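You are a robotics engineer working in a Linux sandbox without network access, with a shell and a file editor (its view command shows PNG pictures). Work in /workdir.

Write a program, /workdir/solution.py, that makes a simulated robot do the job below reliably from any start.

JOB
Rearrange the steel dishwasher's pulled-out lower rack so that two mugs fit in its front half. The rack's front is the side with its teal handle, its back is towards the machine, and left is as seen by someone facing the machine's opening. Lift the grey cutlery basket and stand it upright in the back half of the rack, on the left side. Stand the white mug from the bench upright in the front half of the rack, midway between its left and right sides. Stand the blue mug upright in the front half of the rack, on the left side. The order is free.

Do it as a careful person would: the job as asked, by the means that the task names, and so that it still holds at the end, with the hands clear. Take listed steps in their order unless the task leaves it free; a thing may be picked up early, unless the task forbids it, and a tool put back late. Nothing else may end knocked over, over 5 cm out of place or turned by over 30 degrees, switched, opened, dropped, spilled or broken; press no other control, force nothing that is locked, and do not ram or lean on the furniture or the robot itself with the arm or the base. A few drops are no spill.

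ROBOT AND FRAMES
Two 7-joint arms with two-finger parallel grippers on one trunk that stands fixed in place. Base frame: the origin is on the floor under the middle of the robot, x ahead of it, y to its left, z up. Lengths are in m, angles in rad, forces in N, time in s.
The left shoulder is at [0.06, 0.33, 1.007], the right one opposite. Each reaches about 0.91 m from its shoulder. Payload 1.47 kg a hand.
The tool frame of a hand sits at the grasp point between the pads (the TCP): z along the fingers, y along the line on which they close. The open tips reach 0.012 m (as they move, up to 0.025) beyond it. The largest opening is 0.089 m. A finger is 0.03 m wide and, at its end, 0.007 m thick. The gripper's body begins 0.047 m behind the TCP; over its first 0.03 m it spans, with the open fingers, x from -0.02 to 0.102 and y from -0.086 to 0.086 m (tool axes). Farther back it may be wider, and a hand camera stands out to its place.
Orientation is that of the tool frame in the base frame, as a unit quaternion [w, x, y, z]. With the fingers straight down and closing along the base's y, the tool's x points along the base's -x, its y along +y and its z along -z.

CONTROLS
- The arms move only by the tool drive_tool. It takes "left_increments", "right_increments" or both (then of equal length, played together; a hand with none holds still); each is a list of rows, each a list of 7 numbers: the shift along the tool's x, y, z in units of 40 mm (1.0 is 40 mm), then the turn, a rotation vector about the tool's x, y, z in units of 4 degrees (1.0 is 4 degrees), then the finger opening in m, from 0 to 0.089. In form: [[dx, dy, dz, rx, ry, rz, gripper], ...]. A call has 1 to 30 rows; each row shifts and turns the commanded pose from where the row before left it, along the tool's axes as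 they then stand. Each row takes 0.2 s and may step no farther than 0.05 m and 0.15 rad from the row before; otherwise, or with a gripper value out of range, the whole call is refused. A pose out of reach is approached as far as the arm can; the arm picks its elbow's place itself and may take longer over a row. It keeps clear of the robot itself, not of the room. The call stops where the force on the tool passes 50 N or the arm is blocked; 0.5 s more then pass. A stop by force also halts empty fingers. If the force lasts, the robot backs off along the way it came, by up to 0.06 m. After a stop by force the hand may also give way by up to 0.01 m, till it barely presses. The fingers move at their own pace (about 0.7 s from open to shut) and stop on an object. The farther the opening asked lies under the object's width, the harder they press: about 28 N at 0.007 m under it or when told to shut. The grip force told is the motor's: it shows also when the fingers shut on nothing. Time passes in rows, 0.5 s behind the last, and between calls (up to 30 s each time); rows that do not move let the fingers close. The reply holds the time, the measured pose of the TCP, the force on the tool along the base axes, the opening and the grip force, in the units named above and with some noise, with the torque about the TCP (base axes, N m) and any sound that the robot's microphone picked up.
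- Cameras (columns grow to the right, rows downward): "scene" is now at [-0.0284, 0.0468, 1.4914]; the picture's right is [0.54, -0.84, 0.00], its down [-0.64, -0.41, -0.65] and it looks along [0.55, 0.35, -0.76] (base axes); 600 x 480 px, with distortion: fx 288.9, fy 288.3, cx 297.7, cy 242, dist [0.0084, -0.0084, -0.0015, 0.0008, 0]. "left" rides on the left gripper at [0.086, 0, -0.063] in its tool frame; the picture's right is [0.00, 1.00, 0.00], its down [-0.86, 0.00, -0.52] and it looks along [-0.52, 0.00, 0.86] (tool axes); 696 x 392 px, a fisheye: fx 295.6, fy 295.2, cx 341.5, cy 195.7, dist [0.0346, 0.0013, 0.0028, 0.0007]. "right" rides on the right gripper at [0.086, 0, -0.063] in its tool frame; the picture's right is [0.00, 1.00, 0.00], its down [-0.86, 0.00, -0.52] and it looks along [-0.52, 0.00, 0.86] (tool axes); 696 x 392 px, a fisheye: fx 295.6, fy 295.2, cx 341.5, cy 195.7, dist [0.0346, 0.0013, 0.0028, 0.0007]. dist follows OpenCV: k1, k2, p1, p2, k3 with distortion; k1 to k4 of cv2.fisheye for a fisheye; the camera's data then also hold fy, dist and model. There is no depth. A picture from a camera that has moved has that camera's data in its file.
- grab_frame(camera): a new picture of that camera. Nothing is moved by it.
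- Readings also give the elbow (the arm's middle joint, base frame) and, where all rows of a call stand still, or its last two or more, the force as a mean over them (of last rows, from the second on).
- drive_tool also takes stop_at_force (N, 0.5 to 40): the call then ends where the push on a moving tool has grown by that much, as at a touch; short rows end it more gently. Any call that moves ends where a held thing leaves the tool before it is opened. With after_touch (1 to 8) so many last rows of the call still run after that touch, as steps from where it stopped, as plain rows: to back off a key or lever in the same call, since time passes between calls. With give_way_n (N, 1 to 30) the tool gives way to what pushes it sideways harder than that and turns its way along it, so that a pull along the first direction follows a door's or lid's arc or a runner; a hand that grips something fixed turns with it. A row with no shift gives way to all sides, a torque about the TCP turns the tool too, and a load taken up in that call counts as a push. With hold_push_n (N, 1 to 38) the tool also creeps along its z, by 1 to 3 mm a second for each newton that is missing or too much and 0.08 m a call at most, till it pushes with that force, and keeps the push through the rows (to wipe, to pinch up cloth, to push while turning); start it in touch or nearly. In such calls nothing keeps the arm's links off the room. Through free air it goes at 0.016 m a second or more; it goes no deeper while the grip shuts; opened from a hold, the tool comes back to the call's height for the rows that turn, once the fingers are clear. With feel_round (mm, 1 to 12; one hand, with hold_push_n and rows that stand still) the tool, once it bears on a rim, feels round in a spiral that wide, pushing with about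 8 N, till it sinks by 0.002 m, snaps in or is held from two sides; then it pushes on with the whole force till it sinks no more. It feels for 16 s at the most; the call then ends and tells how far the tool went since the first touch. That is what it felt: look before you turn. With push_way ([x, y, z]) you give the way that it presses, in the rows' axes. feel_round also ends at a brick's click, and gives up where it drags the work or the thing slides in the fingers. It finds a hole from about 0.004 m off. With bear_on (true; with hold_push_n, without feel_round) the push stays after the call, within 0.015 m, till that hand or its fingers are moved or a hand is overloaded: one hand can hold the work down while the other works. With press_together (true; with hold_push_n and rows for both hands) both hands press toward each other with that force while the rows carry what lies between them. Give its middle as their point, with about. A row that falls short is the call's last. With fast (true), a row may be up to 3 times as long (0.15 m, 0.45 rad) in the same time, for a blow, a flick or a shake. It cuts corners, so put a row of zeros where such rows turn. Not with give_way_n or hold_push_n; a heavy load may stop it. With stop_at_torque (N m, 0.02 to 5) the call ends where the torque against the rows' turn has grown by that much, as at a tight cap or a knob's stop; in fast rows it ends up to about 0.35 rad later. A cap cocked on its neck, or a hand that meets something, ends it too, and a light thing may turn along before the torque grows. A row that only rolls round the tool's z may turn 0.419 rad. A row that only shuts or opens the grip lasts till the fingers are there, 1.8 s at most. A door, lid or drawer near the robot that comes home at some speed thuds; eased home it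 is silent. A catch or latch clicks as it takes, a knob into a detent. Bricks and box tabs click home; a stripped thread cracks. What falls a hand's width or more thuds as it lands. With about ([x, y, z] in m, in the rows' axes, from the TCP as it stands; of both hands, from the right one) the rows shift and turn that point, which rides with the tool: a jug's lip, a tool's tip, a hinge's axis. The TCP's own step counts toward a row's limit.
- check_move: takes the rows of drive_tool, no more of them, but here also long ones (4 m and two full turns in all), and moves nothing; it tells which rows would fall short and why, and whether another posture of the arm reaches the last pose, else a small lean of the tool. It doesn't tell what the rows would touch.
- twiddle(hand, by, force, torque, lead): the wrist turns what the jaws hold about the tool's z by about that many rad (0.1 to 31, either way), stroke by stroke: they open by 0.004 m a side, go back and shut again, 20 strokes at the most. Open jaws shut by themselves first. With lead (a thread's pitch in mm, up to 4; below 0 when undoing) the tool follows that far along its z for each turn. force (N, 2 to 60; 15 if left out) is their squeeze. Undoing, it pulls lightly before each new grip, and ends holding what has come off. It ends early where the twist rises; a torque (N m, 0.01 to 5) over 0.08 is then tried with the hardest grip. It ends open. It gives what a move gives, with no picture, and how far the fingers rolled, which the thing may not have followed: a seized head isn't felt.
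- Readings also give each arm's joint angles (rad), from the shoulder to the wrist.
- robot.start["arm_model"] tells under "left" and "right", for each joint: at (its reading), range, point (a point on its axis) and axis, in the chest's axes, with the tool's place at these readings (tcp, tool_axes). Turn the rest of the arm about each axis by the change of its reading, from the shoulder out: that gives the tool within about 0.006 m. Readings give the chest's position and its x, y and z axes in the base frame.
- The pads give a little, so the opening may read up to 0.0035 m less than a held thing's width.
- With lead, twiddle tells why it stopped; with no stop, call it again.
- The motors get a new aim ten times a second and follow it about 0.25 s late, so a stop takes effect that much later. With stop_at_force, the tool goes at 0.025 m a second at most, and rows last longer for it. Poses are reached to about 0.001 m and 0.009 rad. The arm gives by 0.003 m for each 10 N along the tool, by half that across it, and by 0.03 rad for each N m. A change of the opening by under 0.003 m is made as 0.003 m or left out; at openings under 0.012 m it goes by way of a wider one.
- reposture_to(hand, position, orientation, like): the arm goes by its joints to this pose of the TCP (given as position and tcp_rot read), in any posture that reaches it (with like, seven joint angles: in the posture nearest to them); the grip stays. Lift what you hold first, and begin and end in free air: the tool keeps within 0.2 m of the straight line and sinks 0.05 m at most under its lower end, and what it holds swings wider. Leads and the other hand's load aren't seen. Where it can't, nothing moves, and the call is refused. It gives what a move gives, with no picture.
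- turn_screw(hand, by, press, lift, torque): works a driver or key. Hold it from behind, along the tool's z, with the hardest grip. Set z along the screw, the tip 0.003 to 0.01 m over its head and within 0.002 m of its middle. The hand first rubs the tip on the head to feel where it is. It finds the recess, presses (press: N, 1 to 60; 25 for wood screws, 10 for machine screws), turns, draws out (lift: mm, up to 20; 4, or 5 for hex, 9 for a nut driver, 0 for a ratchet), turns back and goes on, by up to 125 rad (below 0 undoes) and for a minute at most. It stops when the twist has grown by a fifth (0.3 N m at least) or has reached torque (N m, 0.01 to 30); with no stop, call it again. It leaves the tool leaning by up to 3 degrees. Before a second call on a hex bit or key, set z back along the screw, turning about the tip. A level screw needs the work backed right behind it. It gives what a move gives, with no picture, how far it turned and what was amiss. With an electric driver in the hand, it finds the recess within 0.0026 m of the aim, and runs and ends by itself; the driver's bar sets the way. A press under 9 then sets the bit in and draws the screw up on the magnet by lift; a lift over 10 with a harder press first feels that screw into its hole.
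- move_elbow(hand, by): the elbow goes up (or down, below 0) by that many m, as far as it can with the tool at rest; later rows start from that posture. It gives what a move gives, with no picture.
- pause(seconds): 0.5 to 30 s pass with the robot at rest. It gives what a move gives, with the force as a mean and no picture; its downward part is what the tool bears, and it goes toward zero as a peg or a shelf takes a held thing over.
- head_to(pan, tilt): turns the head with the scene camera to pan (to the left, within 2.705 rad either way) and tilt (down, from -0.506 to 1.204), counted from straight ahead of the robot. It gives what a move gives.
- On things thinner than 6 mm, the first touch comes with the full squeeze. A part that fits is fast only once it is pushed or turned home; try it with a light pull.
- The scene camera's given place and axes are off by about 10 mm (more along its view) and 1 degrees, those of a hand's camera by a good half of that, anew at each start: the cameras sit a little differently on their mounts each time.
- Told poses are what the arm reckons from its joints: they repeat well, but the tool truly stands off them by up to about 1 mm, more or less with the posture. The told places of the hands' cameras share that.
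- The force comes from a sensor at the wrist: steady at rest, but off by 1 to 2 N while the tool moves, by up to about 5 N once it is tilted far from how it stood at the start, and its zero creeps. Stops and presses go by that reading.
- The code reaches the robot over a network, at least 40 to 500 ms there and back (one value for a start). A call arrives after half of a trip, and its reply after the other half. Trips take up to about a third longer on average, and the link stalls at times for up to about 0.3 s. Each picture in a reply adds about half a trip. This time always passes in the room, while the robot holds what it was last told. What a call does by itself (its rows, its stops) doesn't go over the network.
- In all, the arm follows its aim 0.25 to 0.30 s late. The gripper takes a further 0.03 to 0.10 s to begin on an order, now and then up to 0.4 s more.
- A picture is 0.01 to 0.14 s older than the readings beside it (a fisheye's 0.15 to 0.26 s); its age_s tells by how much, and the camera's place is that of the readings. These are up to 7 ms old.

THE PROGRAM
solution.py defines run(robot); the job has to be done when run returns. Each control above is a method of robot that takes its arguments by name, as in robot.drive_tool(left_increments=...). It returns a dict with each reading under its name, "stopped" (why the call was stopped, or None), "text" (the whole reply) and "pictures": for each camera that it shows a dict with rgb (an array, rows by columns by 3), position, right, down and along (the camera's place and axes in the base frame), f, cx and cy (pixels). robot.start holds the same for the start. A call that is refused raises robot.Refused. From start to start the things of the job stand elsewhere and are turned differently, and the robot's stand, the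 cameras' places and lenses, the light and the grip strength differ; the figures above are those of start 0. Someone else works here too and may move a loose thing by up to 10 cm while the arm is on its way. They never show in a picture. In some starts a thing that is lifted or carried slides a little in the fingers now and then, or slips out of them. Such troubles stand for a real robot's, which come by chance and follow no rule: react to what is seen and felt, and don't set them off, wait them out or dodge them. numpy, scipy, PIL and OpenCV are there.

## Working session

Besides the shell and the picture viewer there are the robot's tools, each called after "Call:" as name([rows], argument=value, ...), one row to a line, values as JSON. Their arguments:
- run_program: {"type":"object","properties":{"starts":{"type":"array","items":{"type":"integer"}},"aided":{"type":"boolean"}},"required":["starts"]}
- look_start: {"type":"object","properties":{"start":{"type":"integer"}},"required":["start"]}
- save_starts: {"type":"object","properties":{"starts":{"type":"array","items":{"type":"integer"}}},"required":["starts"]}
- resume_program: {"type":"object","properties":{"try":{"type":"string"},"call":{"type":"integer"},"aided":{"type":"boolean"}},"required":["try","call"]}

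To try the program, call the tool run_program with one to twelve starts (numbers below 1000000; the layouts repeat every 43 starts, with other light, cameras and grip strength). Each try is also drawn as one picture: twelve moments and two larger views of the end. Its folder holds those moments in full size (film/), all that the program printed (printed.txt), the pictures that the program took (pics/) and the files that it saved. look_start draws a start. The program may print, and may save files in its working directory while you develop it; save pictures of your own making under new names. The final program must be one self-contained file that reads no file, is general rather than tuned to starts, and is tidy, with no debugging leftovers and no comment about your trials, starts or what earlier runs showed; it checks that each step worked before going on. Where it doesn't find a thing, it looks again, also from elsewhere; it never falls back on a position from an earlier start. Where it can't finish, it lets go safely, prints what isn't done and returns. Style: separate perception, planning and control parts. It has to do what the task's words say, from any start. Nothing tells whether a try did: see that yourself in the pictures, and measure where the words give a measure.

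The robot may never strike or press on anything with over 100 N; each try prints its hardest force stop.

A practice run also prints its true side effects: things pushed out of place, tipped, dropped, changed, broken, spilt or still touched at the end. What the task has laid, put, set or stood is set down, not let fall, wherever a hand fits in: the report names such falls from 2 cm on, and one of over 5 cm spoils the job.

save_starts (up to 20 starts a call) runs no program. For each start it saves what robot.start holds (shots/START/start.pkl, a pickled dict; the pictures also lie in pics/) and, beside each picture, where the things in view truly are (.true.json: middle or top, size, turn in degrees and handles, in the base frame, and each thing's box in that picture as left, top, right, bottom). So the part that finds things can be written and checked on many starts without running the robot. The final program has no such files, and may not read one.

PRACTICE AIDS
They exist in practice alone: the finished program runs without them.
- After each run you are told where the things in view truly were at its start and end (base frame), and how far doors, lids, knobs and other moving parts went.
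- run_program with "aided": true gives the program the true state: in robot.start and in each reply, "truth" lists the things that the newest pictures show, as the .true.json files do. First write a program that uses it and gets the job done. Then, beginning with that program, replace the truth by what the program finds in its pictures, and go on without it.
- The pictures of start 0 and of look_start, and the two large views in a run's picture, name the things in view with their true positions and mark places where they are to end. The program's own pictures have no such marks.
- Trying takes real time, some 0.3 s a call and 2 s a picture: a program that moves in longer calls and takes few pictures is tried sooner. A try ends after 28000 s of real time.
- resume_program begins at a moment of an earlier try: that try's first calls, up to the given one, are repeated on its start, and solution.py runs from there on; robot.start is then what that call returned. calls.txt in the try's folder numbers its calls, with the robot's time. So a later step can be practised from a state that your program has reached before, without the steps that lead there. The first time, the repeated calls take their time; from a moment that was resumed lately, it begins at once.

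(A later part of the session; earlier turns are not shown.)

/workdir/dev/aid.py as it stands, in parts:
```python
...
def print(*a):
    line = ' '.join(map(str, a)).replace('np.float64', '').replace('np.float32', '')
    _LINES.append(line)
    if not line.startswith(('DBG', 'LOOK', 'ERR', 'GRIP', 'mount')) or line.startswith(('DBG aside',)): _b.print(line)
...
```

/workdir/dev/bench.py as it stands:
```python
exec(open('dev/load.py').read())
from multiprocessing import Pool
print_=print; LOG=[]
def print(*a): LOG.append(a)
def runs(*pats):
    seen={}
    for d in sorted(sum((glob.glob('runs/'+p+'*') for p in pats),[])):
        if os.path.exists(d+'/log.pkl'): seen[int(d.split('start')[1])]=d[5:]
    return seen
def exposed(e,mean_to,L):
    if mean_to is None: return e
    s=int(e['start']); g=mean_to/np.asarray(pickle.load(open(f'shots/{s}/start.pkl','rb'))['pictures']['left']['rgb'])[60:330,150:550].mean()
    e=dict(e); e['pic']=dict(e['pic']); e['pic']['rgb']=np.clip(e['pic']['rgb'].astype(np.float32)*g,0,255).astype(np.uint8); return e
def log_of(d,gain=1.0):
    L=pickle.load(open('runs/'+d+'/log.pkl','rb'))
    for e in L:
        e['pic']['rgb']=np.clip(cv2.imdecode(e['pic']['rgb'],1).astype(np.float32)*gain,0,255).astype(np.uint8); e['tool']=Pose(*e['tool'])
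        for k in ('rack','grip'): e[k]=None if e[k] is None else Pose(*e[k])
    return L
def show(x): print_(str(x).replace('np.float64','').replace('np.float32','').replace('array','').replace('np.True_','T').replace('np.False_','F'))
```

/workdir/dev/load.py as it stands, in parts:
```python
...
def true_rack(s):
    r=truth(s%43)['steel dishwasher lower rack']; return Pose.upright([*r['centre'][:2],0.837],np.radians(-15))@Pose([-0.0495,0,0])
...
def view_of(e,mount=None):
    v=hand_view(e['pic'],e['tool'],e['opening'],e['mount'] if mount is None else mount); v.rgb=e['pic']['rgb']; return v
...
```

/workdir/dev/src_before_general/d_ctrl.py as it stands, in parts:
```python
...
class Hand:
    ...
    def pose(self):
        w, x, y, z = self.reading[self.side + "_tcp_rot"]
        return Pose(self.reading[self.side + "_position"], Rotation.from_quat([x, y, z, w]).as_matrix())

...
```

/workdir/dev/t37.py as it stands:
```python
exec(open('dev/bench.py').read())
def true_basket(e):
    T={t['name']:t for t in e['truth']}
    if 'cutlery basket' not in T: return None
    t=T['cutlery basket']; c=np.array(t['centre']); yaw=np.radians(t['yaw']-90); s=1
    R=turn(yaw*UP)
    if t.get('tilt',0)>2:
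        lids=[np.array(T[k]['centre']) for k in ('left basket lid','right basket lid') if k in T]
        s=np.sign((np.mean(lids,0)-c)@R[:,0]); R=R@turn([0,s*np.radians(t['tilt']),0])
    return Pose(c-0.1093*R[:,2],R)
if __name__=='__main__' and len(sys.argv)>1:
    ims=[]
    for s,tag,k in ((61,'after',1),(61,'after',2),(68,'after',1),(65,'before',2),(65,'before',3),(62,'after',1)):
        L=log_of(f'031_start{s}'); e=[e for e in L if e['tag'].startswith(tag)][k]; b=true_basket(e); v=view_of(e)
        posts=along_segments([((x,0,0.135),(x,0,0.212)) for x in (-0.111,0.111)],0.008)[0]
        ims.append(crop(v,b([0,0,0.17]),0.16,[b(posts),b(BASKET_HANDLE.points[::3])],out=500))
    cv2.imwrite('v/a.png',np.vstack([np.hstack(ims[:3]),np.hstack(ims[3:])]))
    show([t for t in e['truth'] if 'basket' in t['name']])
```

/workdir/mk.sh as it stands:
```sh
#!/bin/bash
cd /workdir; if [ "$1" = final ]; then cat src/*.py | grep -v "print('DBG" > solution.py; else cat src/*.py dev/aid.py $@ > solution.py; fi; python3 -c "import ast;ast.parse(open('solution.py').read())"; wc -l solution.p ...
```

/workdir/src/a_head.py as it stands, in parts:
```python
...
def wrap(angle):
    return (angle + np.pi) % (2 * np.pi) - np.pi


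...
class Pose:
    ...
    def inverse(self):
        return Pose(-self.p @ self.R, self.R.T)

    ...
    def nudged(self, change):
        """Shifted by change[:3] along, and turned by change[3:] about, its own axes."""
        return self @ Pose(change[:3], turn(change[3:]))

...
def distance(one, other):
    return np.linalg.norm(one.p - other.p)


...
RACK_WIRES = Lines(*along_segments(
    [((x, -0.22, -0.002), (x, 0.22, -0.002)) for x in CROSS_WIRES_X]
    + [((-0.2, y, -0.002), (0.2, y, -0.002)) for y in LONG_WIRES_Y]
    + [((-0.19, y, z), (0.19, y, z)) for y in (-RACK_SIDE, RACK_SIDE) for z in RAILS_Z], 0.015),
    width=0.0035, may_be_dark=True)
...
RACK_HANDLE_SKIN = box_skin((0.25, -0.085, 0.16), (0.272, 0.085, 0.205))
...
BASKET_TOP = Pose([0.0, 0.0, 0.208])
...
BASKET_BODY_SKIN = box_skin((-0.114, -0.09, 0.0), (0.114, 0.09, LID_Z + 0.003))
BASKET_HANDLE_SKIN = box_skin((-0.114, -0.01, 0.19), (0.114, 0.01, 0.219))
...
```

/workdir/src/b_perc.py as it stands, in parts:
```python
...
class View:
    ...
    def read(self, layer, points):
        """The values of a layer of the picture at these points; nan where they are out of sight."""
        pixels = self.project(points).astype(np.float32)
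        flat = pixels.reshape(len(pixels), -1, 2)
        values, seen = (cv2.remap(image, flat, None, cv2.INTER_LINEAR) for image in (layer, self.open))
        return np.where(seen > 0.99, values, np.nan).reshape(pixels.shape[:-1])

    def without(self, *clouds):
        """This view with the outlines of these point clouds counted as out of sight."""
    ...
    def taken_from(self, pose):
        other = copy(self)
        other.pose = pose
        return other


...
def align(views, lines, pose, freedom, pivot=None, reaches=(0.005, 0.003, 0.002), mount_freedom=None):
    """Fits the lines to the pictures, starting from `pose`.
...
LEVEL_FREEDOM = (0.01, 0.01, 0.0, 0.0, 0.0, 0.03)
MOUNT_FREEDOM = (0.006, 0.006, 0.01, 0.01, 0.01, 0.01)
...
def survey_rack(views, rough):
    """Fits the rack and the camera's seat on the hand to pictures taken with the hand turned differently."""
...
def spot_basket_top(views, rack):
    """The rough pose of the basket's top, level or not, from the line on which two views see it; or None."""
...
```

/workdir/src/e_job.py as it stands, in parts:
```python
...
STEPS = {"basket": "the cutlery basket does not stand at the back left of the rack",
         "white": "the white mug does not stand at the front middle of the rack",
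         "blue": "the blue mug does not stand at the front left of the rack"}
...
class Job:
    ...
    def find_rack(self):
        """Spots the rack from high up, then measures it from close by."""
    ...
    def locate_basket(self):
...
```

Call:
run_program(starts=[61,56,57,60,68,73,75,94], aided=true)

```text
start 61: the program ran to its end; ended at 411 s after 334 calls; force stops 0; side effects: none; picture: runs/035_start61/film.png
truly, at the start (base frame, m): cutlery basket middle [0.414, 0.754, 0.946], turned 75.0 degrees; lower rack back left spot top [0.173, 0.628, 0.837], turned 75.0 degrees; mug middle [0.422, 0.345, 0.757], turned -45.0 degrees; mug middle [0.421, 0.151, 0.757], turned -171.0 degrees; lower rack front left spot top [0.367, 0.577, 0.837], turned 75.0 degrees; left basket lid middle [0.401, 0.707, 0.965], turned to -0.0 degrees (shut 0.0, open 86.0); right basket lid middle [0.426, 0.801, 0.965], turned to -0.0 degrees (shut 0.0, open 86.0); steel dishwasher lower rack middle [0.357, 0.74, 0.88], slid to 0.525 (shut 0.0, open 0.525); steel dishwasher upper rack middle [-0.155, 0.826, 1.185], slid to 0.0 (shut 0.0, open 0.44); front cup shelf middle [-0.026, 1.011, 1.246], turned to -0.0 degrees (shut 0.0, open 95.0); used tumbler middle [0.565, 0.182, 0.756], turned 90.0 degrees
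truly, at the end (base frame, m): cutlery basket middle [0.17, 0.632, 0.946], turned 75.0 degrees; lower rack back left spot top [0.173, 0.628, 0.837], turned 75.0 degrees; mug middle [0.495, 0.688, 0.884], turned -108.0 degrees; lower rack front middle spot top [0.406, 0.727, 0.837], turned 75.0 degrees; mug middle [0.475, 0.57, 0.884], turned 57.0 degrees; lower rack front left spot top [0.367, 0.577, 0.837], turned 75.0 degrees; steel dishwasher cover release key middle [0.597, 0.585, 0.812], slid to -0.0 (shut 0.0, open 0.002); steel dishwasher lower rack middle [0.357, 0.74, 0.88], slid to 0.525 (shut 0.0, open 0.525); left basket lid middle [0.158, 0.585, 0.965], turned to -0.0 degrees (shut 0.0, open 86.0); steel dishwasher tablet cover middle [0.627, 0.697, 0.814], slid to 0.066 (shut 0.0, open 0.066); right basket lid middle [0.183, 0.679, 0.965], turned to -0.0 degrees (shut 0.0, open 86.0)
truly, parts that move: left basket lid turns from 0 (shut) to 86 (open) degrees: -0 at the start, -0 to -0 on the way, -0 at the end; right basket lid turns from 0 (shut) to 86 (open) degrees: -0 at the start, -0 to -0 on the way, -0 at the end; steel dishwasher lower rack slides from 0 (shut) to 525 (open) mm: 525 at the start, 525 to 525 on the way, 525 at the end; steel dishwasher upper rack slides from 0 (shut) to 440 (open) mm: 0 at the start, 0 to 0 on the way, 0 at the end; front cup shelf turns from 0 (shut) to 95 (open) degrees: -0 at the start, -0 to -0 on the way, -0 at the end; steel dishwasher cover release key slides from 0 (shut) to 2 (open) mm: -0 at the start, -0 to -0 on the way, -0 at the end; steel dishwasher tablet cover slides from 0 (shut) to 66 (open) mm: 66 at the start, 66 to 66 on the way, 66 at the end; steel dishwasher door turns from 0 (shut)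 to 90 (open) degrees: 90 at the start, 90 to 90 on the way, 90 at the end
basket: it was not found
basket: it was not found
basket: it was not found
basket: it was not found

start 56: the program ran to its end; ended at 290 s after 224 calls; force stops 0; side effects: none; picture: runs/035_start56/film.png
truly, at the start (base frame, m): cutlery basket middle [0.414, 0.754, 0.946], turned 75.0 degrees; lower rack back left spot top [0.173, 0.628, 0.837], turned 75.0 degrees; mug middle [0.441, 0.281, 0.757], turned 28.0 degrees; mug middle [0.482, 0.102, 0.757], turned 154.0 degrees; lower rack front left spot top [0.367, 0.577, 0.837], turned 75.0 degrees; left basket lid middle [0.401, 0.707, 0.965], turned to -0.0 degrees (shut 0.0, open 86.0); right basket lid middle [0.426, 0.801, 0.965], turned to -0.0 degrees (shut 0.0, open 86.0); steel dishwasher lower rack middle [0.357, 0.74, 0.88], slid to 0.525 (shut 0.0, open 0.525); steel dishwasher upper rack middle [-0.155, 0.826, 1.185], slid to 0.0 (shut 0.0, open 0.44)
truly, at the end (base frame, m): cutlery basket middle [0.17, 0.632, 0.946], turned 75.0 degrees; lower rack back left spot top [0.173, 0.628, 0.837], turned 75.0 degrees; mug middle [0.511, 0.716, 0.884], turned 55.0 degrees; lower rack front middle spot top [0.406, 0.727, 0.837], turned 75.0 degrees; mug middle [0.456, 0.533, 0.884], turned -104.0 degrees; lower rack front left spot top [0.367, 0.577, 0.837], turned 75.0 degrees; steel dishwasher cover release key middle [0.597, 0.585, 0.812], slid to -0.0 (shut 0.0, open 0.002); steel dishwasher lower rack middle [0.357, 0.74, 0.88], slid to 0.525 (shut 0.0, open 0.525); left basket lid middle [0.158, 0.585, 0.965], turned to -0.0 degrees (shut 0.0, open 86.0); steel dishwasher tablet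 cover middle [0.627, 0.697, 0.814], slid to 0.066 (shut 0.0, open 0.066); right basket lid middle [0.183, 0.679, 0.965], turned to -0.0 degrees (shut 0.0, open 86.0)
truly, parts that move: left basket lid turns from 0 (shut) to 86 (open) degrees: -0 at the start, -0 to -0 on the way, -0 at the end; right basket lid turns from 0 (shut) to 86 (open) degrees: -0 at the start, -0 to -0 on the way, -0 at the end; steel dishwasher lower rack slides from 0 (shut) to 525 (open) mm: 525 at the start, 525 to 525 on the way, 525 at the end; steel dishwasher upper rack slides from 0 (shut) to 440 (open) mm: 0 at the start, 0 to 0 on the way, 0 at the end; steel dishwasher cover release key slides from 0 (shut) to 2 (open) mm: -0 at the start, -0 to -0 on the way, -0 at the end; steel dishwasher tablet cover slides from 0 (shut) to 66 (open) mm: 66 at the start, 66 to 66 on the way, 66 at the end; steel dishwasher door turns from 0 (shut) to 90 (open) degrees: 90 at the start, 90 to 90 on the way, 90 at the end

start 57: the program ran to its end; ended at 320 s after 232 calls; force stops 0; side effects: none; picture: runs/035_start57/film.png
truly, at the start (base frame, m): cutlery basket middle [0.364, 0.804, 0.946], turned 75.0 degrees; lower rack back left spot top [0.124, 0.678, 0.837], turned 75.0 degrees; mug middle [0.376, 0.302, 0.757], turned -150.0 degrees; mug middle [0.425, 0.132, 0.757], turned -3.0 degrees; lower rack front left spot top [0.317, 0.627, 0.837], turned 75.0 degrees; left basket lid middle [0.351, 0.757, 0.965], turned to -0.0 degrees (shut 0.0, open 86.0); steel dishwasher upper rack middle [-0.205, 0.876, 1.185], slid to 0.0 (shut 0.0, open 0.44); steel dishwasher lower rack middle [0.308, 0.79, 0.88], slid to 0.525 (shut 0.0, open 0.525);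 right basket lid middle [0.376, 0.851, 0.965], turned to -0.0 degrees (shut 0.0, open 86.0); steel dishwasher salt cap middle [-0.117, 0.727, 0.778], turned 90.0 degrees; dinner plate middle [0.462, -0.146, 0.735], turned 130.0 degrees; dinner plate middle [0.461, -0.147, 0.729], turned 110.0 degrees; dinner plate middle [0.46, -0.148, 0.722], turned 90.0 degrees
truly, at the end (base frame, m): cutlery basket middle [0.12, 0.682, 0.946], turned 75.0 degrees; mug middle [0.461, 0.768, 0.884], turned 56.0 degrees; lower rack front middle spot top [0.357, 0.777, 0.837], turned 75.0 degrees; mug middle [0.403, 0.585, 0.884], turned -112.0 degrees; lower rack front left spot top [0.317, 0.627, 0.837], turned 75.0 degrees; steel dishwasher cover release key middle [0.548, 0.635, 0.812], slid to -0.0 (shut 0.0, open 0.002); used tumbler middle [0.515, 0.292, 0.756], turned 90.0 degrees
truly, parts that move: left basket lid turns from 0 (shut) to 86 (open) degrees: -0 at the start, -0 to -0 on the way, -0 at the end; steel dishwasher upper rack slides from 0 (shut) to 440 (open) mm: 0 at the start, 0 to 0 on the way, 0 at the end; steel dishwasher lower rack slides from 0 (shut) to 525 (open) mm: 525 at the start, 524.9 to 525 on the way, 525 at the end; right basket lid turns from 0 (shut) to 86 (open) degrees: -0 at the start, -0 to -0 on the way, -0 at the end; steel dishwasher cover release key slides from 0 (shut) to 2 (open) mm: -0 at the start, -0 to -0 on the way, -0 at the end; steel dishwasher tablet cover slides from 0 (shut) to 66 (open) mm: 66 at the start, 66 to 66 on the way, 66 at the end; steel dishwasher door turns from 0 (shut) to 90 (open) degrees: 90 at the start, 90 to 90 on the way, 90 at the end; front cup shelf turns from 0 (shut) to 95 (open) degrees: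 -0 at the start, -0 to -0 on the way, -0 at the end

start 60: the program ran to its end; ended at 389 s after 267 calls; force stops 0; side effects: none; picture: runs/035_start60/film.png
truly, at the start (base frame, m): cutlery basket middle [0.464, 0.804, 0.946], turned 75.0 degrees; lower rack back left spot top [0.224, 0.678, 0.837], turned 75.0 degrees; mug middle [0.463, 0.407, 0.757], turned -111.0 degrees; lower rack front middle spot top [0.457, 0.777, 0.837], turned 75.0 degrees; mug middle [0.483, 0.154, 0.757], turned 144.0 degrees; lower rack front left spot top [0.417, 0.627, 0.837], turned 75.0 degrees; left basket lid middle [0.451, 0.757, 0.965], turned to -0.0 degrees (shut 0.0, open 86.0); right basket lid middle [0.476, 0.851, 0.965], turned to -0.0 degrees (shut 0.0, open 86.0); steel dishwasher lower rack middle [0.408, 0.79, 0.88], slid to 0.525 (shut 0.0, open 0.525); steel dishwasher upper rack middle [-0.105, 0.876, 1.185], slid to 0.0 (shut 0.0, open 0.44); steel dishwasher door middle [0.434, 0.783, 0.764], turned to 90.0 degrees (shut 0.0, open 90.0); steel dishwasher salt cap middle [-0.017, 0.727, 0.778], turned 90.0 degrees
truly, at the end (base frame, m): cutlery basket middle [0.221, 0.684, 0.946], turned 75.0 degrees; mug middle [0.548, 0.769, 0.884], turned 97.0 degrees; lower rack front middle spot top [0.457, 0.777, 0.837], turned 75.0 degrees; mug middle [0.505, 0.584, 0.884], turned -105.0 degrees; lower rack front left spot top [0.417, 0.627, 0.837], turned 75.0 degrees; left basket lid middle [0.209, 0.637, 0.965], turned to -0.0 degrees (shut 0.0, open 86.0); steel dishwasher cover release key middle [0.648, 0.635, 0.812], slid to -0.0 (shut 0.0, open 0.002); used tumbler middle [0.615, 0.324, 0.756], turned 90.0 degrees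; right basket lid middle [0.234, 0.731, 0.965], turned to -0.0 degrees (shut 0.0, open 86.0); steel dishwasher lower rack middle [0.408, 0.79, 0.88], slid to 0.525 (shut 0.0, open 0.525)
truly, parts that move: left basket lid turns from 0 (shut) to 86 (open) degrees: -0 at the start, -0 to -0 on the way, -0 at the end; right basket lid turns from 0 (shut) to 86 (open) degrees: -0 at the start, -0 to -0 on the way, -0 at the end; steel dishwasher lower rack slides from 0 (shut) to 525 (open) mm: 525 at the start, 525 to 525 on the way, 525 at the end; steel dishwasher upper rack slides from 0 (shut) to 440 (open) mm: 0 at the start, 0 to 0 on the way, 0 at the end; steel dishwasher door turns from 0 (shut) to 90 (open) degrees: 90 at the start, 90 to 90 on the way, 90 at the end; steel dishwasher cover release key slides from 0 (shut) to 2 (open) mm: -0 at the start, -0 to -0 on the way, -0 at the end; steel dishwasher tablet cover slides from 0 (shut) to 66 (open) mm: 66 at the start, 66 to 66 on the way, 66 at the end
DBG aside [ 0.02 -0.04  0.  ] -1.5902773407317584e-14 -0.09473078900479925

start 68: the program ran to its end; ended at 296 s after 223 calls; force stops 0; side effects: none; picture: runs/035_start68/film.png
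truly, at the start (base frame, m): cutlery basket middle [0.414, 0.754, 0.946], turned 75.0 degrees; lower rack back left spot top [0.173, 0.628, 0.837], turned 75.0 degrees; mug middle [0.43, 0.244, 0.757], turned -136.0 degrees; mug middle [0.509, 0.079, 0.757], turned 0.0 degrees; lower rack front left spot top [0.367, 0.577, 0.837], turned 75.0 degrees; left basket lid middle [0.401, 0.707, 0.965], turned to -0.0 degrees (shut 0.0, open 86.0); right basket lid middle [0.426, 0.801, 0.965], turned to -0.0 degrees (shut 0.0, open 86.0); steel dishwasher lower rack middle [0.357, 0.74, 0.88], slid to 0.525 (shut 0.0, open 0.525); steel dishwasher upper rack middle [-0.155, 0.826, 1.185], slid to 0.0 (shut 0.0, open 0.44); front cup shelf middle [-0.026, 1.011, 1.246], turned to -0.0 degrees (shut 0.0, open 95.0); dinner plate middle [0.512, -0.169, 0.735], turned 130.0 degrees; dinner plate middle [0.511, -0.17, 0.729], turned 110.0 degrees; dinner plate middle [0.51, -0.171, 0.722], turned 90.0 degrees; spoon middle [0.713, 0.029, 0.719], turned -178.0 degrees; fork middle [0.707, -0.026, 0.721], turned 178.0 degrees; spoon middle [0.707, 0.089, 0.719], turned 177.0 degrees
truly, at the end (base frame, m): cutlery basket middle [0.169, 0.632, 0.946], turned 75.0 degrees; mug middle [0.512, 0.717, 0.884], turned 55.0 degrees; lower rack front middle spot top [0.406, 0.727, 0.837], turned 75.0 degrees; mug middle [0.453, 0.536, 0.884], turned -116.0 degrees; lower rack front left spot top [0.366, 0.577, 0.837], turned 75.0 degrees; steel dishwasher cover release key middle [0.597, 0.585, 0.812], slid to -0.0 (shut 0.0, open 0.002); steel dishwasher lower rack middle [0.357, 0.74, 0.88], slid to 0.5244 (shut 0.0, open 0.525); left basket lid middle [0.156, 0.585, 0.965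], turned to -0.0 degrees (shut 0.0, open 86.0); steel dishwasher tablet cover middle [0.627, 0.697, 0.814], slid to 0.066 (shut 0.0, open 0.066); right basket lid middle [0.181, 0.679, 0.965], turned to -0.0 degrees (shut 0.0, open 86.0); used tumbler middle [0.565, 0.269, 0.756], turned 90.0 degrees
truly, parts that move: left basket lid turns from 0 (shut) to 86 (open) degrees: -0 at the start, -0 to -0 on the way, -0 at the end; right basket lid turns from 0 (shut) to 86 (open) degrees: -0 at the start, -0 to -0 on the way, -0 at the end; steel dishwasher lower rack slides from 0 (shut) to 525 (open) mm: 525 at the start, 524.4 to 525 on the way, 524.4 at the end; steel dishwasher upper rack slides from 0 (shut) to 440 (open) mm: 0 at the start, 0 to 0 on the way, 0 at the end; front cup shelf turns from 0 (shut) to 95 (open) degrees: -0 at the start, -0 to -0 on the way, -0 at the end; steel dishwasher cover release key slides from 0 (shut) to 2 (open) mm: -0 at the start, -0 to -0 on the way, -0 at the end; steel dishwasher tablet cover slides from 0 (shut) to 66 (open) mm: 66 at the start, 66 to 66 on the way, 66 at the end; steel dishwasher door turns from 0 (shut) to 90 (open) degrees: 90 at the start, 90 to 90 on the way, 90 at the end

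start 73: the program ran to its end; ended at 297 s after 232 calls; force stops 0; side effects: none; picture: runs/035_start73/film.png
truly, at the start (base frame, m): cutlery basket middle [0.464, 0.754, 0.946], turned 75.0 degrees; lower rack back left spot top [0.224, 0.628, 0.837], turned 75.0 degrees; mug middle [0.471, 0.239, 0.757], turned -43.0 degrees; mug middle [0.522, 0.04, 0.757], turned -35.0 degrees; lower rack front left spot top [0.417, 0.577, 0.837], turned 75.0 degrees; left basket lid middle [0.451, 0.707, 0.965], turned to -0.0 degrees (shut 0.0, open 86.0); steel dishwasher lower rack middle [0.408, 0.74, 0.88], slid to 0.525 (shut 0.0, open 0.525); right basket lid middle [0.476, 0.801, 0.965], turned to -0.0 degrees (shut 0.0, open 86.0); steel dishwasher salt cap middle [-0.017, 0.677, 0.778], turned 90.0 degrees; steel dishwasher door middle [0.434, 0.733, 0.764], turned to 90.0 degrees (shut 0.0, open 90.0); steel dishwasher filter middle [0.017, 0.844, 0.736], turned 90.0 degrees
truly, at the end (base frame, m): cutlery basket middle [0.222, 0.635, 0.946], turned 75.0 degrees; lower rack back left spot top [0.224, 0.628, 0.837], turned 75.0 degrees; mug middle [0.557, 0.718, 0.884], turned 74.0 degrees; lower rack front middle spot top [0.457, 0.727, 0.837], turned 75.0 degrees; mug middle [0.507, 0.534, 0.884], turned -105.0 degrees; lower rack front left spot top [0.417, 0.577, 0.837], turned 75.0 degrees; steel dishwasher cover release key middle [0.648, 0.585, 0.812], slid to -0.0 (shut 0.0, open 0.002); left basket lid middle [0.21, 0.588, 0.965], turned to -0.0 degrees (shut 0.0, open 86.0); steel dishwasher lower rack middle [0.408, 0.74, 0.88], slid to 0.525 (shut 0.0, open 0.525); right basket lid middle [0.234, 0.682, 0.965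], turned to -0.0 degrees (shut 0.0, open 86.0); steel dishwasher tablet cover middle [0.678, 0.697, 0.814], slid to 0.066 (shut 0.0, open 0.066)
truly, parts that move: left basket lid turns from 0 (shut) to 86 (open) degrees: -0 at the start, -0 to -0 on the way, -0 at the end; steel dishwasher lower rack slides from 0 (shut) to 525 (open) mm: 525 at the start, 525 to 525 on the way, 525 at the end; right basket lid turns from 0 (shut) to 86 (open) degrees: -0 at the start, -0 to -0 on the way, -0 at the end; steel dishwasher door turns from 0 (shut) to 90 (open) degrees: 90 at the start, 90 to 90 on the way, 90 at the end; steel dishwasher cover release key slides from 0 (shut) to 2 (open) mm: -0 at the start, -0 to -0 on the way, -0 at the end; steel dishwasher tablet cover slides from 0 (shut) to 66 (open) mm: 66 at the start, 66 to 66 on the way, 66 at the end
white: it is no longer where it was seen

start 75: the program ran to its end; ended at 268 s after 208 calls; force stops 0; side effects: none; picture: runs/035_start75/film.png
truly, at the start (base frame, m): cutlery basket middle [0.464, 0.804, 0.946], turned 75.0 degrees; lower rack back left spot top [0.223, 0.678, 0.837], turned 75.0 degrees; mug middle [0.478, 0.37, 0.757], turned -133.0 degrees; lower rack front middle spot top [0.456, 0.777, 0.837], turned 75.0 degrees; mug middle [0.531, 0.189, 0.757], turned 113.0 degrees; lower rack front left spot top [0.417, 0.627, 0.837], turned 75.0 degrees; left basket lid middle [0.451, 0.757, 0.965], turned to -0.0 degrees (shut 0.0, open 86.0); right basket lid middle [0.476, 0.851, 0.965], turned to -0.0 degrees (shut 0.0, open 86.0); steel dishwasher lower rack middle [0.407, 0.79, 0.88], slid to 0.525 (shut 0.0, open 0.525); steel dishwasher upper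 rack middle [-0.105, 0.876, 1.185], slid to 0.0 (shut 0.0, open 0.44); steel dishwasher door middle [0.434, 0.783, 0.764], turned to 90.0 degrees (shut 0.0, open 90.0); steel dishwasher salt cap middle [-0.017, 0.727, 0.778], turned 90.0 degrees
truly, at the end (base frame, m): cutlery basket middle [0.222, 0.681, 0.946], turned 75.0 degrees; mug middle [0.549, 0.772, 0.884], turned 94.0 degrees; lower rack front middle spot top [0.456, 0.777, 0.837], turned 75.0 degrees; mug middle [0.505, 0.587, 0.884], turned -117.0 degrees; lower rack front left spot top [0.417, 0.627, 0.837], turned 75.0 degrees; left basket lid middle [0.209, 0.634, 0.965], turned to -0.0 degrees (shut 0.0, open 86.0); steel dishwasher cover release key middle [0.647, 0.635, 0.812], slid to -0.0 (shut 0.0, open 0.002); used tumbler middle [0.615, 0.324, 0.756], turned 90.0 degrees; right basket lid middle [0.234, 0.728, 0.965], turned to -0.0 degrees (shut 0.0, open 86.0); steel dishwasher lower rack middle [0.407, 0.79, 0.88], slid to 0.525 (shut 0.0, open 0.525)
truly, parts that move: left basket lid turns from 0 (shut) to 86 (open) degrees: -0 at the start, -0 to -0 on the way, -0 at the end; right basket lid turns from 0 (shut) to 86 (open) degrees: -0 at the start, -0 to -0 on the way, -0 at the end; steel dishwasher lower rack slides from 0 (shut) to 525 (open) mm: 525 at the start, 525 to 525 on the way, 525 at the end; steel dishwasher upper rack slides from 0 (shut) to 440 (open) mm: 0 at the start, 0 to 0 on the way, 0 at the end; steel dishwasher door turns from 0 (shut) to 90 (open) degrees: 90 at the start, 90 to 90 on the way, 90 at the end; steel dishwasher cover release key slides from 0 (shut) to 2 (open) mm: -0 at the start, -0 to -0 on the way, -0 at the end; steel dishwasher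 tablet cover slides from 0 (shut) to 66 (open) mm: 66 at the start, 66 to 66 on the way, 66 at the end

start 94: the program ran to its end; ended at 351 s after 270 calls; force stops 0; side effects: none; picture: runs/035_start94/film.png
truly, at the start (base frame, m): cutlery basket middle [0.364, 0.804, 0.946], turned 75.0 degrees; lower rack back left spot top [0.124, 0.678, 0.837], turned 75.0 degrees; mug middle [0.376, 0.266, 0.757], turned -103.0 degrees; mug middle [0.444, 0.117, 0.757], turned 0.0 degrees; lower rack front left spot top [0.317, 0.627, 0.837], turned 75.0 degrees; left basket lid middle [0.351, 0.757, 0.965], turned to -0.0 degrees (shut 0.0, open 86.0); steel dishwasher lower rack middle [0.308, 0.79, 0.88], slid to 0.525 (shut 0.0, open 0.525); right basket lid middle [0.376, 0.851, 0.965], turned to -0.0 degrees (shut 0.0, open 86.0); steel dishwasher door middle [0.334, 0.783, 0.764], turned to 90.0 degrees (shut 0.0, open 90.0); steel dishwasher upper rack middle [-0.205, 0.876, 1.185], slid to 0.0 (shut 0.0, open 0.44); steel dishwasher salt cap middle [-0.117, 0.727, 0.778], turned 90.0 degrees
truly, at the end (base frame, m): cutlery basket middle [0.122, 0.682, 0.946], turned 75.0 degrees; mug middle [0.46, 0.769, 0.884], turned 54.0 degrees; lower rack front middle spot top [0.356, 0.777, 0.837], turned 75.0 degrees; mug middle [0.4, 0.588, 0.884], turned -115.0 degrees; lower rack front left spot top [0.316, 0.627, 0.837], turned 75.0 degrees; steel dishwasher cover release key middle [0.548, 0.635, 0.812], slid to -0.0 (shut 0.0, open 0.002)
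truly, parts that move: left basket lid turns from 0 (shut) to 86 (open) degrees: -0 at the start, -0 to -0 on the way, -0 at the end; steel dishwasher lower rack slides from 0 (shut) to 525 (open) mm: 525 at the start, 524.2 to 525 on the way, 524.2 at the end; right basket lid turns from 0 (shut) to 86 (open) degrees: -0 at the start, -0 to -0 on the way, -0 at the end; steel dishwasher door turns from 0 (shut) to 90 (open) degrees: 90 at the start, 90 to 90 on the way, 90 at the end; steel dishwasher upper rack slides from 0 (shut) to 440 (open) mm: 0 at the start, 0 to 0 on the way, 0 at the end; steel dishwasher cover release key slides from 0 (shut) to 2 (open) mm: -0 at the start, -0 to -0 on the way, -0 at the end; steel dishwasher tablet cover slides from 0 (shut) to 66 (open) mm: 66 at the start, 66 to 66 on the way, 66 at the end; front cup shelf turns from 0 (shut) to 95 (open) degrees: -0 at the start, -0 to -0 on the way, -0 at the end
blue: it is no longer where it was seen
```

```bash
cd /workdir && grep -E "DBG (basket|survey|at)|ERR (survey|locate)|mount|basket:" runs/035_start61/all.txt | cut -c1-120; echo; grep -E "DBG (basket|survey|at)|ERR (survey|locate)|mount|basket:" runs/034_start61/all.txt | cut -c1-120; for d in runs/03[45]*; do echo $d $(grep "DBG basket" $d/all.txt | sed -e 's/DBG basket \[[^]]*\] //' -e 's/ \[.*//' | awk '{printf "%s ", $1}'); done
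```

```text
DBG survey [(0.57), (0.57), (0.57), (0.36), (0.52), (0.31)]
ERR survey rack [-2.1  0.2  0. ] yaw 1.0 tilt 0.0 None
mount [ 0.005  -0.0001  0.0028 -0.0043  0.0184 -0.0077]
DBG basket [0.4163 0.7554 0.8376] 0.49 0.64 [ 2.6 -2.6  1.4]
DBG basket [0.4158 0.7581 0.839 ] 0.55 0.57 [ 1.6 -2.7  0.1]
DBG basket [0.4136 0.755  0.8384] 0.59 0.62 [-1.3 -1.8 -2.7]
basket: it was not found
DBG basket [0.4116 0.7545 0.8395] 0.79 0.64 [-0.4 -0.5 -2.8]
ERR locate basket [-0.5  3.6 -0.3] yaw -89.1 tilt 0.3 0
DBG at [ 0.1022  0.0302 -0.0003] [ 0.3  0.  -0.1]
DBG basket [0.416  0.7558 0.8363] 0.51 0.64 [ 0.5 -1.7  2.6]
DBG basket [0.4152 0.7614 0.8356] 0.57 0.58 [-5.6  2.9 -1.8]
DBG basket [0.4152 0.7614 0.8356] 0.58 0.62 [-5.2 -2.3 -0.5]
basket: it was not found
DBG basket [0.4148 0.759  0.8354] 0.81 0.64 [-3.2  0.2  0.4]
ERR locate basket [-0.8  2.2 -1.2] yaw -89.1 tilt 0.3 0
DBG at [ 0.1023  0.0288 -0.0012] [-0.2 -0.1 -0.1]
DBG basket [0.4172 0.7535 0.8378] 0.49 0.64 [ 3.1  2.9 -2.1]
DBG basket [0.4155 0.7562 0.8408] 0.47 0.58 [-1.8  5.3 -7.3]
DBG basket [0.4133 0.7535 0.8425] 0.51 0.61 [ 0.8  0.7 -6.4]
basket: it was not found
DBG basket [0.4135 0.7537 0.8379] 0.54 0.64 [ 0.4  0.6 -1.6]
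DBG basket [0.4182 0.7589 0.8388] 0.5 0.57 [-0.5  3.8 -5.2]
DBG basket [0.415  0.7571 0.8399] 0.48 0.62 [ 1.5 -2.  -5.4]
basket: it was not found
DBG basket [0.4145 0.7523 0.8383] 0.78 0.64 [ 1.2 -0.2 -1.8]
ERR locate basket [-0.8  1.4 -0.6] yaw -89.2 tilt 0.3 0
DBG at [ 0.1024  0.0279 -0.0006] [-0.3 -0.  -0.2]
DBG basket [0.1746 0.6281 0.8367] 0.76 0.58 [-0.2  1.5 -2.6]
ERR locate basket [ 2.1 -3.  -3. ] yaw -89.2 tilt 1.5 0
DBG at [-0.0994 -0.1529 -0.003 ] [-0.  -1.5 -0.2]
DBG basket [0.1654 0.6325 0.8385] 0.93 0.6 [-9.1  0.6 -4. ]
ERR locate basket [ 2.3 -4.3 -2.2] yaw -89.1 tilt 1.8 0
DBG at [-0.1035 -0.1541 -0.0022] [-0.5 -1.7 -0.2]

DBG survey [(0.53), (0.44), (0.53), (0.35), (0.43), (0.29)]
ERR survey rack [-0.1  0.6  0. ] yaw 0.3 tilt 0.0 None
mount [0.0055 0.0025 0.0028 0.0014 0.0142 0.0039]
DBG basket [0.4104 0.7494 0.843 ] 0.9 0.63 [-0.6  1.2 -6.7]
ERR locate basket [-0.3 -0.6 -0.9] yaw -89.8 tilt 0.6 0
DBG at [ 0.1012  0.0265 -0.0009] [-0.6 -0.  -0.2]
basket: test drop
DBG basket [0.2682 0.6152 0.8804] 0.86 0.63 [ 2.  -0.1 -0.4]
ERR locate basket [ 43.7 -13.8  47.6] yaw -89.7 tilt 24.5 24
DBG at [-0.0032 -0.1427  0.0436] [ -0.5 -24.5  -0.1]
DBG basket [0.2676 0.6158 0.8791] 0.84 0.64 [4.7 0.7 1. ]
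ERR locate basket [ 44.7 -13.7  48.7] yaw -89.7 tilt 24.7 24
DBG at [-0.0023 -0.1424  0.0447] [ -0.5 -24.7  -0.1]
DBG basket [0.1688 0.6362 0.8389] 0.96 0.61 [ 0.7  0.6 -2.3]
ERR locate basket [ 2.2 -2.3 -0.4] yaw -89.5 tilt 1.5 0
DBG at [-0.0983 -0.1515 -0.0004] [-0.4 -1.5  0.2]
runs/034_start55 0.91 0.95 0.5 0.94 0.93
runs/034_start61 0.9 0.86 0.84 0.96
runs/034_start87 0.9 0.93 0.91 0.97
runs/034_start90 0.93 0.94 0.94 0.91
runs/034_start92 0.92 0.7 0.66 0.92
runs/034_start93 0.64 0.61 0.44 0.71 0.8
runs/035_start56 0.86 0.98 0.8
runs/035_start57 0.88 0.94 0.93
runs/035_start60 0.93 0.98 0.97
runs/035_start61 0.49 0.55 0.59 0.79 0.51 0.57 0.58 0.81 0.49 0.47 0.51 0.54 0.5 0.48 0.78 0.76 0.93
runs/035_start68 0.87 0.93 0.75
runs/035_start73 0.65 0.76 0.69
runs/035_start75 0.76 0.64 0.7
runs/035_start94 0.89 0.68 0.94
```

```bash
cd /workdir && export OMP_NUM_THREADS=1 OPENBLAS_NUM_THREADS=1 && cat > dev/t54.py <<'EOF'
exec(open('dev/t37.py').read().split("if __name__")[0])
SK=np.vstack([BASKET_BODY_SKIN,BASKET_HANDLE_SKIN])
def one(d):
    s=int(d.split('start')[1]); t=true_rack(s); L=log_of(d)
    es=[e for e in L if e['tag'].startswith('survey')][-4:]; vs=[view_of(e) for e in es]
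    b=next(x for x in map(true_basket,es) if x)
    f=survey_rack(vs,es[0]['rack']); out=[d,f]
    # refine with the true basket masked
    ms=[v.taken_from(v.told.nudged(f.mount)) for v in vs]
    top=spot_basket_top([v.without(f.pose(RACK_HANDLE_SKIN)) for v in ms],f.pose)
    rb=top@BASKET_TOP.inverse()
    g=align([v.without(rb(BASKET_BODY_SKIN),rb(BASKET_HANDLE_SKIN)) for v in ms],RACK_WIRES,f.pose,LEVEL_FREEDOM,reaches=(0.007,0.005,0.003,0.002),mount_freedom=MOUNT_FREEDOM)
    e=lambda f:[f.support,*(1000*t.inverse()(f.pose.p))[:2],np.degrees(wrap(f.pose.yaw-t.yaw)),*(1000*f.mount)]
    return d,e(f),e(g),distance(rb,b)
D=sorted(x[5:] for x in glob.glob('runs/03[1-5]*'))+['028_start44','027_start89','027_start67','029_start52','029_start86']
with Pool(2) as p: R=p.map(one,D)
A=np.array([r[1] for r in R]); B=np.array([r[2] for r in R])
np.set_printoptions(precision=2)
show(('plain',A.mean(0),A.std(0))); show(('masked',B.mean(0),B.std(0))); show(np.sort([r[3] for r in R])[-5:]*1000)
for r in R:
    if abs(r[1][3])>0.45 or abs(r[2][3])>0.45 or r[0].endswith('t61'): show((r[0],np.array(r[1]),np.array(r[2])))
EOF
time python3 dev/t54.py
```

```text
('plain', ([ 0.56,  0.25, -0.73,  0.13,  0.66,  2.24,  0.36,  1.6 ,  0.38,  1.42]), ([0.03, 1.38, 0.65, 0.4 , 3.74, 3.86, 5.22, 6.71, 8.26, 6.23]))
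('masked', ([ 0.71,  0.48, -0.55,  0.04,  0.63,  2.64,  0.46,  2.55, -0.02,  3.05]), ([0.05, 1.04, 0.53, 0.31, 3.6 , 3.72, 5.34, 6.56, 7.38, 6.34]))
[11.54 11.6  12.91 13.66 19.7 ]
('031_start61', ([ 0.55, -0.3 , -0.1 ,  0.39,  6.15,  2.41,  2.84,  1.4 , 12.68,  1.69]), ([ 0.68, -0.22, -0.19,  0.32,  6.88,  3.06,  2.71,  2.87, 10.76,  2.19]))
('032_start73', ([ 0.5 ,  0.96, -0.3 , -0.44, -0.94,  4.23,  1.44,  4.68, -0.06,  9.38]), ([ 0.63,  1.06,  0.38, -0.52, -2.4 ,  3.82,  1.59,  3.7 ,  1.73, 11.49]))
('032_start75', ([ 0.53, -4.44, -2.42,  1.23, -7.01,  0.49, -7.85,  0.74, 17.06, -5.99]), ([ 0.61, -0.75, -0.57, -0.01, -5.13,  2.93, -7.98,  5.33,  7.84, 13.78]))
('033_start61', ([ 0.59,  0.13, -0.02,  0.44,  5.85,  2.12,  3.29, -0.08, 14.58,  2.03]), ([ 0.75,  0.25,  0.06,  0.36,  5.79,  2.38,  3.22,  0.29, 14.28,  3.22]))
('034_start61', ([ 0.53, -0.31,  0.56,  0.32,  5.5 ,  2.48,  2.84,  1.44, 14.17,  3.87]), ([ 0.64, -0.05,  0.54,  0.21,  6.03,  3.14,  2.87,  3.03, 12.92,  4.37]))
('034_start93', ([ 0.58,  1.92, -0.5 , -0.51,  3.05, -0.52,  0.57,  8.46, -2.83,  7.71]), ([ 0.73,  1.82, -0.54, -0.51,  3.18, -0.56,  0.47,  8.34, -3.27,  7.74]))
('035_start61', ([ 0.57, -2.11, -0.39,  1.03,  4.98, -0.13,  2.85, -4.31, 18.41, -7.75]), ([ 0.71, -2.  , -0.24,  0.97,  5.15,  0.34,  2.97, -3.22, 17.66, -6.38]))
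('035_start73', ([ 0.53,  0.66, -0.23, -0.42, -0.02,  3.29,  2.19,  1.15, -2.72,  8.3 ]), ([ 0.66,  0.76, -0.16, -0.46,  0.46,  3.92,  2.48,  2.88, -3.9 ,  8.3 ]))
('035_start75', ([ 0.56, -2.58, -2.7 ,  0.92, -5.5 ,  0.19, -7.95, -1.73, 12.39, -4.79]), ([ 0.6 ,  0.8 , -1.35, -0.23, -4.74,  3.26, -8.44,  3.86,  6.25, 14.4 ]))
('035_start94', ([  0.55,  -0.55,  -0.38,   0.52,  -3.9 ,  -4.36, -10.35,   8.52,  -0.26,  -6.02]), ([  0.68,  -0.84,  -0.36,   0.6 ,  -3.95,  -4.68, -10.49,   7.82,   0.15,  -6.67]))
('027_start89', ([ 0.46, -2.01, -0.89,  0.98, -2.85, -6.03,  3.76, -9.68, -2.08, -8.31]), ([ 0.57, -1.63, -0.62,  0.82, -2.41, -5.65,  3.85, -8.74, -3.75, -6.75]))
('027_start67', ([  0.5 ,  -0.94,  -1.17,   0.52,  -0.83,   8.  ,   4.03,  16.9 ,   6.75, -17.08]), ([  0.65,  -0.86,  -1.11,   0.44,  -1.08,   7.93,   3.84,  16.9 ,   7.09, -16.07]))
('029_start86', ([ 0.54,  0.92, -0.23,  0.51, -5.27,  2.47, 13.01, 12.47,  3.21, -4.85]), ([ 0.67,  1.43,  0.09,  0.33, -5.13,  2.81, 13.11, 13.27,  2.06, -2.04]))
real	1m30.250s
user	2m37.843s
sys	0m1.510s
```

```bash
cd /workdir && export OMP_NUM_THREADS=1 OPENBLAS_NUM_THREADS=1 && cat > dev/t55.py <<'EOF'
exec(open('dev/t37.py').read().split("if __name__")[0])
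np.set_printoptions(precision=1)
t=true_rack(61); m0=np.array([5.9,2.6,3.0,1.5,13.0,3.0])/1000
for d in ('031_start61','033_start61','034_start61','035_start61'):
    L=log_of(d); es=[e for e in L if e['tag'].startswith('survey')][-4:]
    b=next(x for x in map(true_basket,es) if x)
    for e in es:
        v=view_of(e,m0).without(b(BASKET_BODY_SKIN),b(BASKET_HANDLE_SKIN))
        f=align([v],RACK_WIRES,t,(0.01,0.01,0.01,0,0,0.03),reaches=(0.007,0.005,0.003,0.002))
        show((d,e['t'],e['pic'].get('age_s'),round(f.support,2),1000*t.inverse()(f.pose.p),round(np.degrees(f.pose.yaw-t.yaw),2),'cam',1000*t.inverse()(v.pose.p)))
EOF
python3 dev/t55.py; grep -h "survey<" runs/03[45]_start61/all.txt; sed -n 1,45p runs/035_start61/calls.txt | cut -c1-110
```

```text
('031_start61', 25.6, 0.175, (0.73), ([-0.9, -0.5, -0.1]), (0.35), 'cam', ([ 190.7, -153.1,  371.5]))
('031_start61', 29.2, 0.159, (0.74), ([0.3, 1.7, 1.9]), (0.36), 'cam', ([124.3, -54.5, 371.8]))
('031_start61', 37.1, 0.186, (0.68), ([-0. , -0.8,  0.8]), (0.37), 'cam', ([  62. , -132.5,  397.1]))
('031_start61', 43.0, 0.188, (0.8), ([ 0.1,  0.1, -0.9]), (0.29), 'cam', ([ 93.8, -25.9, 397.8]))
('033_start61', 22.4, 0.189, (0.79), ([1.1, 0.1, 0.6]), (0.27), 'cam', ([ 191.8, -152.2,  371.9]))
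('033_start61', 26.1, 0.159, (0.74), ([-0.3,  1.5,  0.9]), (0.39), 'cam', ([124.1, -55.3, 371.7]))
('033_start61', 33.9, 0.187, (0.71), ([ 0.2, -1. ,  0.2]), (0.35), 'cam', ([  63.8, -132.9,  396.7]))
('033_start61', 38.8, 0.161, (0.8), ([ 0.1, -0.5,  0.2]), (0.38), 'cam', ([ 92.4, -26.5, 397.3]))
('034_start61', 22.5, 0.186, (0.77), ([-0.5,  0.5,  0.8]), (0.38), 'cam', ([ 189.4, -150.1,  372.1]))
('034_start61', 26.2, 0.179, (0.69), ([-0.2,  2.3,  0.9]), (0.33), 'cam', ([121.7, -52.9, 371.8]))
('034_start61', 34.1, 0.173, (0.7), ([ 0.2, -0.6,  0.4]), (0.14), 'cam', ([  60.2, -130.8,  396. ]))
('034_start61', 40.1, 0.172, (0.81), ([ 0.3,  0.2, -0.5]), (0.29), 'cam', ([ 90.9, -24.1, 397.7]))
('035_start61', 22.4, 0.169, (0.78), ([-0.4,  0.6,  0.4]), (0.37), 'cam', ([ 189. , -150.2,  372. ]))
('035_start61', 26.1, 0.183, (0.78), ([-0.2,  1.3,  1.4]), (0.38), 'cam', ([121.6, -53.5, 372.4]))
('035_start61', 34.0, 0.16, (0.68), ([-0.3, -0.4,  0.5]), (0.42), 'cam', ([  61. , -130.8,  396.8]))
('035_start61', 39.7, 0.162, (0.73), ([-2.2, -0.1, -0.4]), (0.43), 'cam', ([ 91. , -24.7, 397.7]))
LOOK 1 survey<find_rack<g 22.5 q [-1.429, -0.271, 0.616, 1.745, 0.157, 1.621, -1.072] w 0.0888
LOOK 2 survey<find_rack<g 26.2 q [-1.443, -0.218, 0.654, 1.7, 0.134, 1.614, 0.531] w 0.0888
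LOOK 3 survey<find_rack<g 34.1 q [-0.377, 0.038, -0.15, 1.471, -0.246, 1.878, 2.321] w 0.0888
LOOK 4 survey<find_rack<g 40.1 q [-0.195, 0.529, -0.721, 0.922, -0.012, 1.936, 2.039] w 0.0888
LOOK 1 survey<find_rack<g 22.4 q [-1.429, -0.276, 0.611, 1.752, 0.161, 1.614, -1.077] w 0.0888
LOOK 2 survey<find_rack<g 26.1 q [-1.428, -0.218, 0.642, 1.703, 0.131, 1.611, 0.536] w 0.0888
LOOK 3 survey<find_rack<g 34.0 q [-0.4, 0.044, -0.126, 1.463, -0.248, 1.883, 2.328] w 0.0888
LOOK 4 survey<find_rack<g 39.7 q [-0.188, 0.515, -0.719, 0.942, -0.017, 1.922, 2.04] w 0.0888
1 3.4 s drive_tool
2 6.6 s drive_tool
3 10.0 s reposture_to
4 11.3 s reposture_to
5 12.8 s reposture_to
6 13.9 s reposture_to
7 14.9 s reposture_to
8 15.0 s grab_frame
9 18.0 s reposture_to
10 19.3 s reposture_to
11 20.5 s reposture_to
12 21.5 s reposture_to
13 22.4 s reposture_to
14 22.4 s grab_frame
15 25.2 s reposture_to
16 26.1 s reposture_to
17 26.1 s grab_frame
18 29.1 s reposture_to
19 30.3 s reposture_to
20 31.5 s reposture_to
21 32.6 s reposture_to
22 34.0 s reposture_to
23 34.0 s grab_frame
24 35.3 s reposture_to
25 36.5 s reposture_to
26 37.5 s reposture_to
27 38.5 s reposture_to
28 39.7 s reposture_to
29 39.8 s grab_frame
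30 44.5 s reposture_to
31 46.0 s reposture_to
32 47.0 s reposture_to
33 48.2 s reposture_to
34 49.2 s reposture_to
35 49.2 s grab_frame
36 50.4 s reposture_to
37 51.8 s reposture_to
38 52.8 s reposture_to
39 54.2 s reposture_to
40 55.6 s reposture_to
41 55.7 s grab_frame
42 57.2 s reposture_to
43 58.5 s reposture_to
44 59.9 s reposture_to
45 61.6 s reposture_to
```

```bash
cd /workdir && cat > dev/e23.py <<'EOF'
import time as _t
_lk = Job.look
def _look2(self):
    p0 = self.hand.pose; t0 = self.hand.reading['time_s']
    a = _lk(self); p1 = self.hand.pose; t1 = self.hand.reading['time_s']
    _t.sleep(0.35)
    b = _lk(self); p2 = self.hand.pose; t2 = self.hand.reading['time_s']
    _t.sleep(0.6)
    c = _lk(self); p3 = self.hand.pose
    def sh(u, v):
        w = cv2.createHanningWindow((400, 200), cv2.CV_32F)
        return np.round(cv2.phaseCorrelate(u.shade[20:220, 150:550].copy(), v.shade[20:220, 150:550].copy(), w)[0], 2)
    print('T', round(t1 - t0, 2), round(t2 - t1, 2), 'pose mm', [round(1000 * distance(p, p3), 1) for p in (p0, p1, p2)], 'px', sh(a, c), sh(b, c))
    return c
Job.look = _look2
def _do(self):
    self.find_rack(); self.locate_basket()
Job.do = _do
STEPS.clear()
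EOF
./mk.sh dev/e23.py
```

```text
1435 solution.py
```

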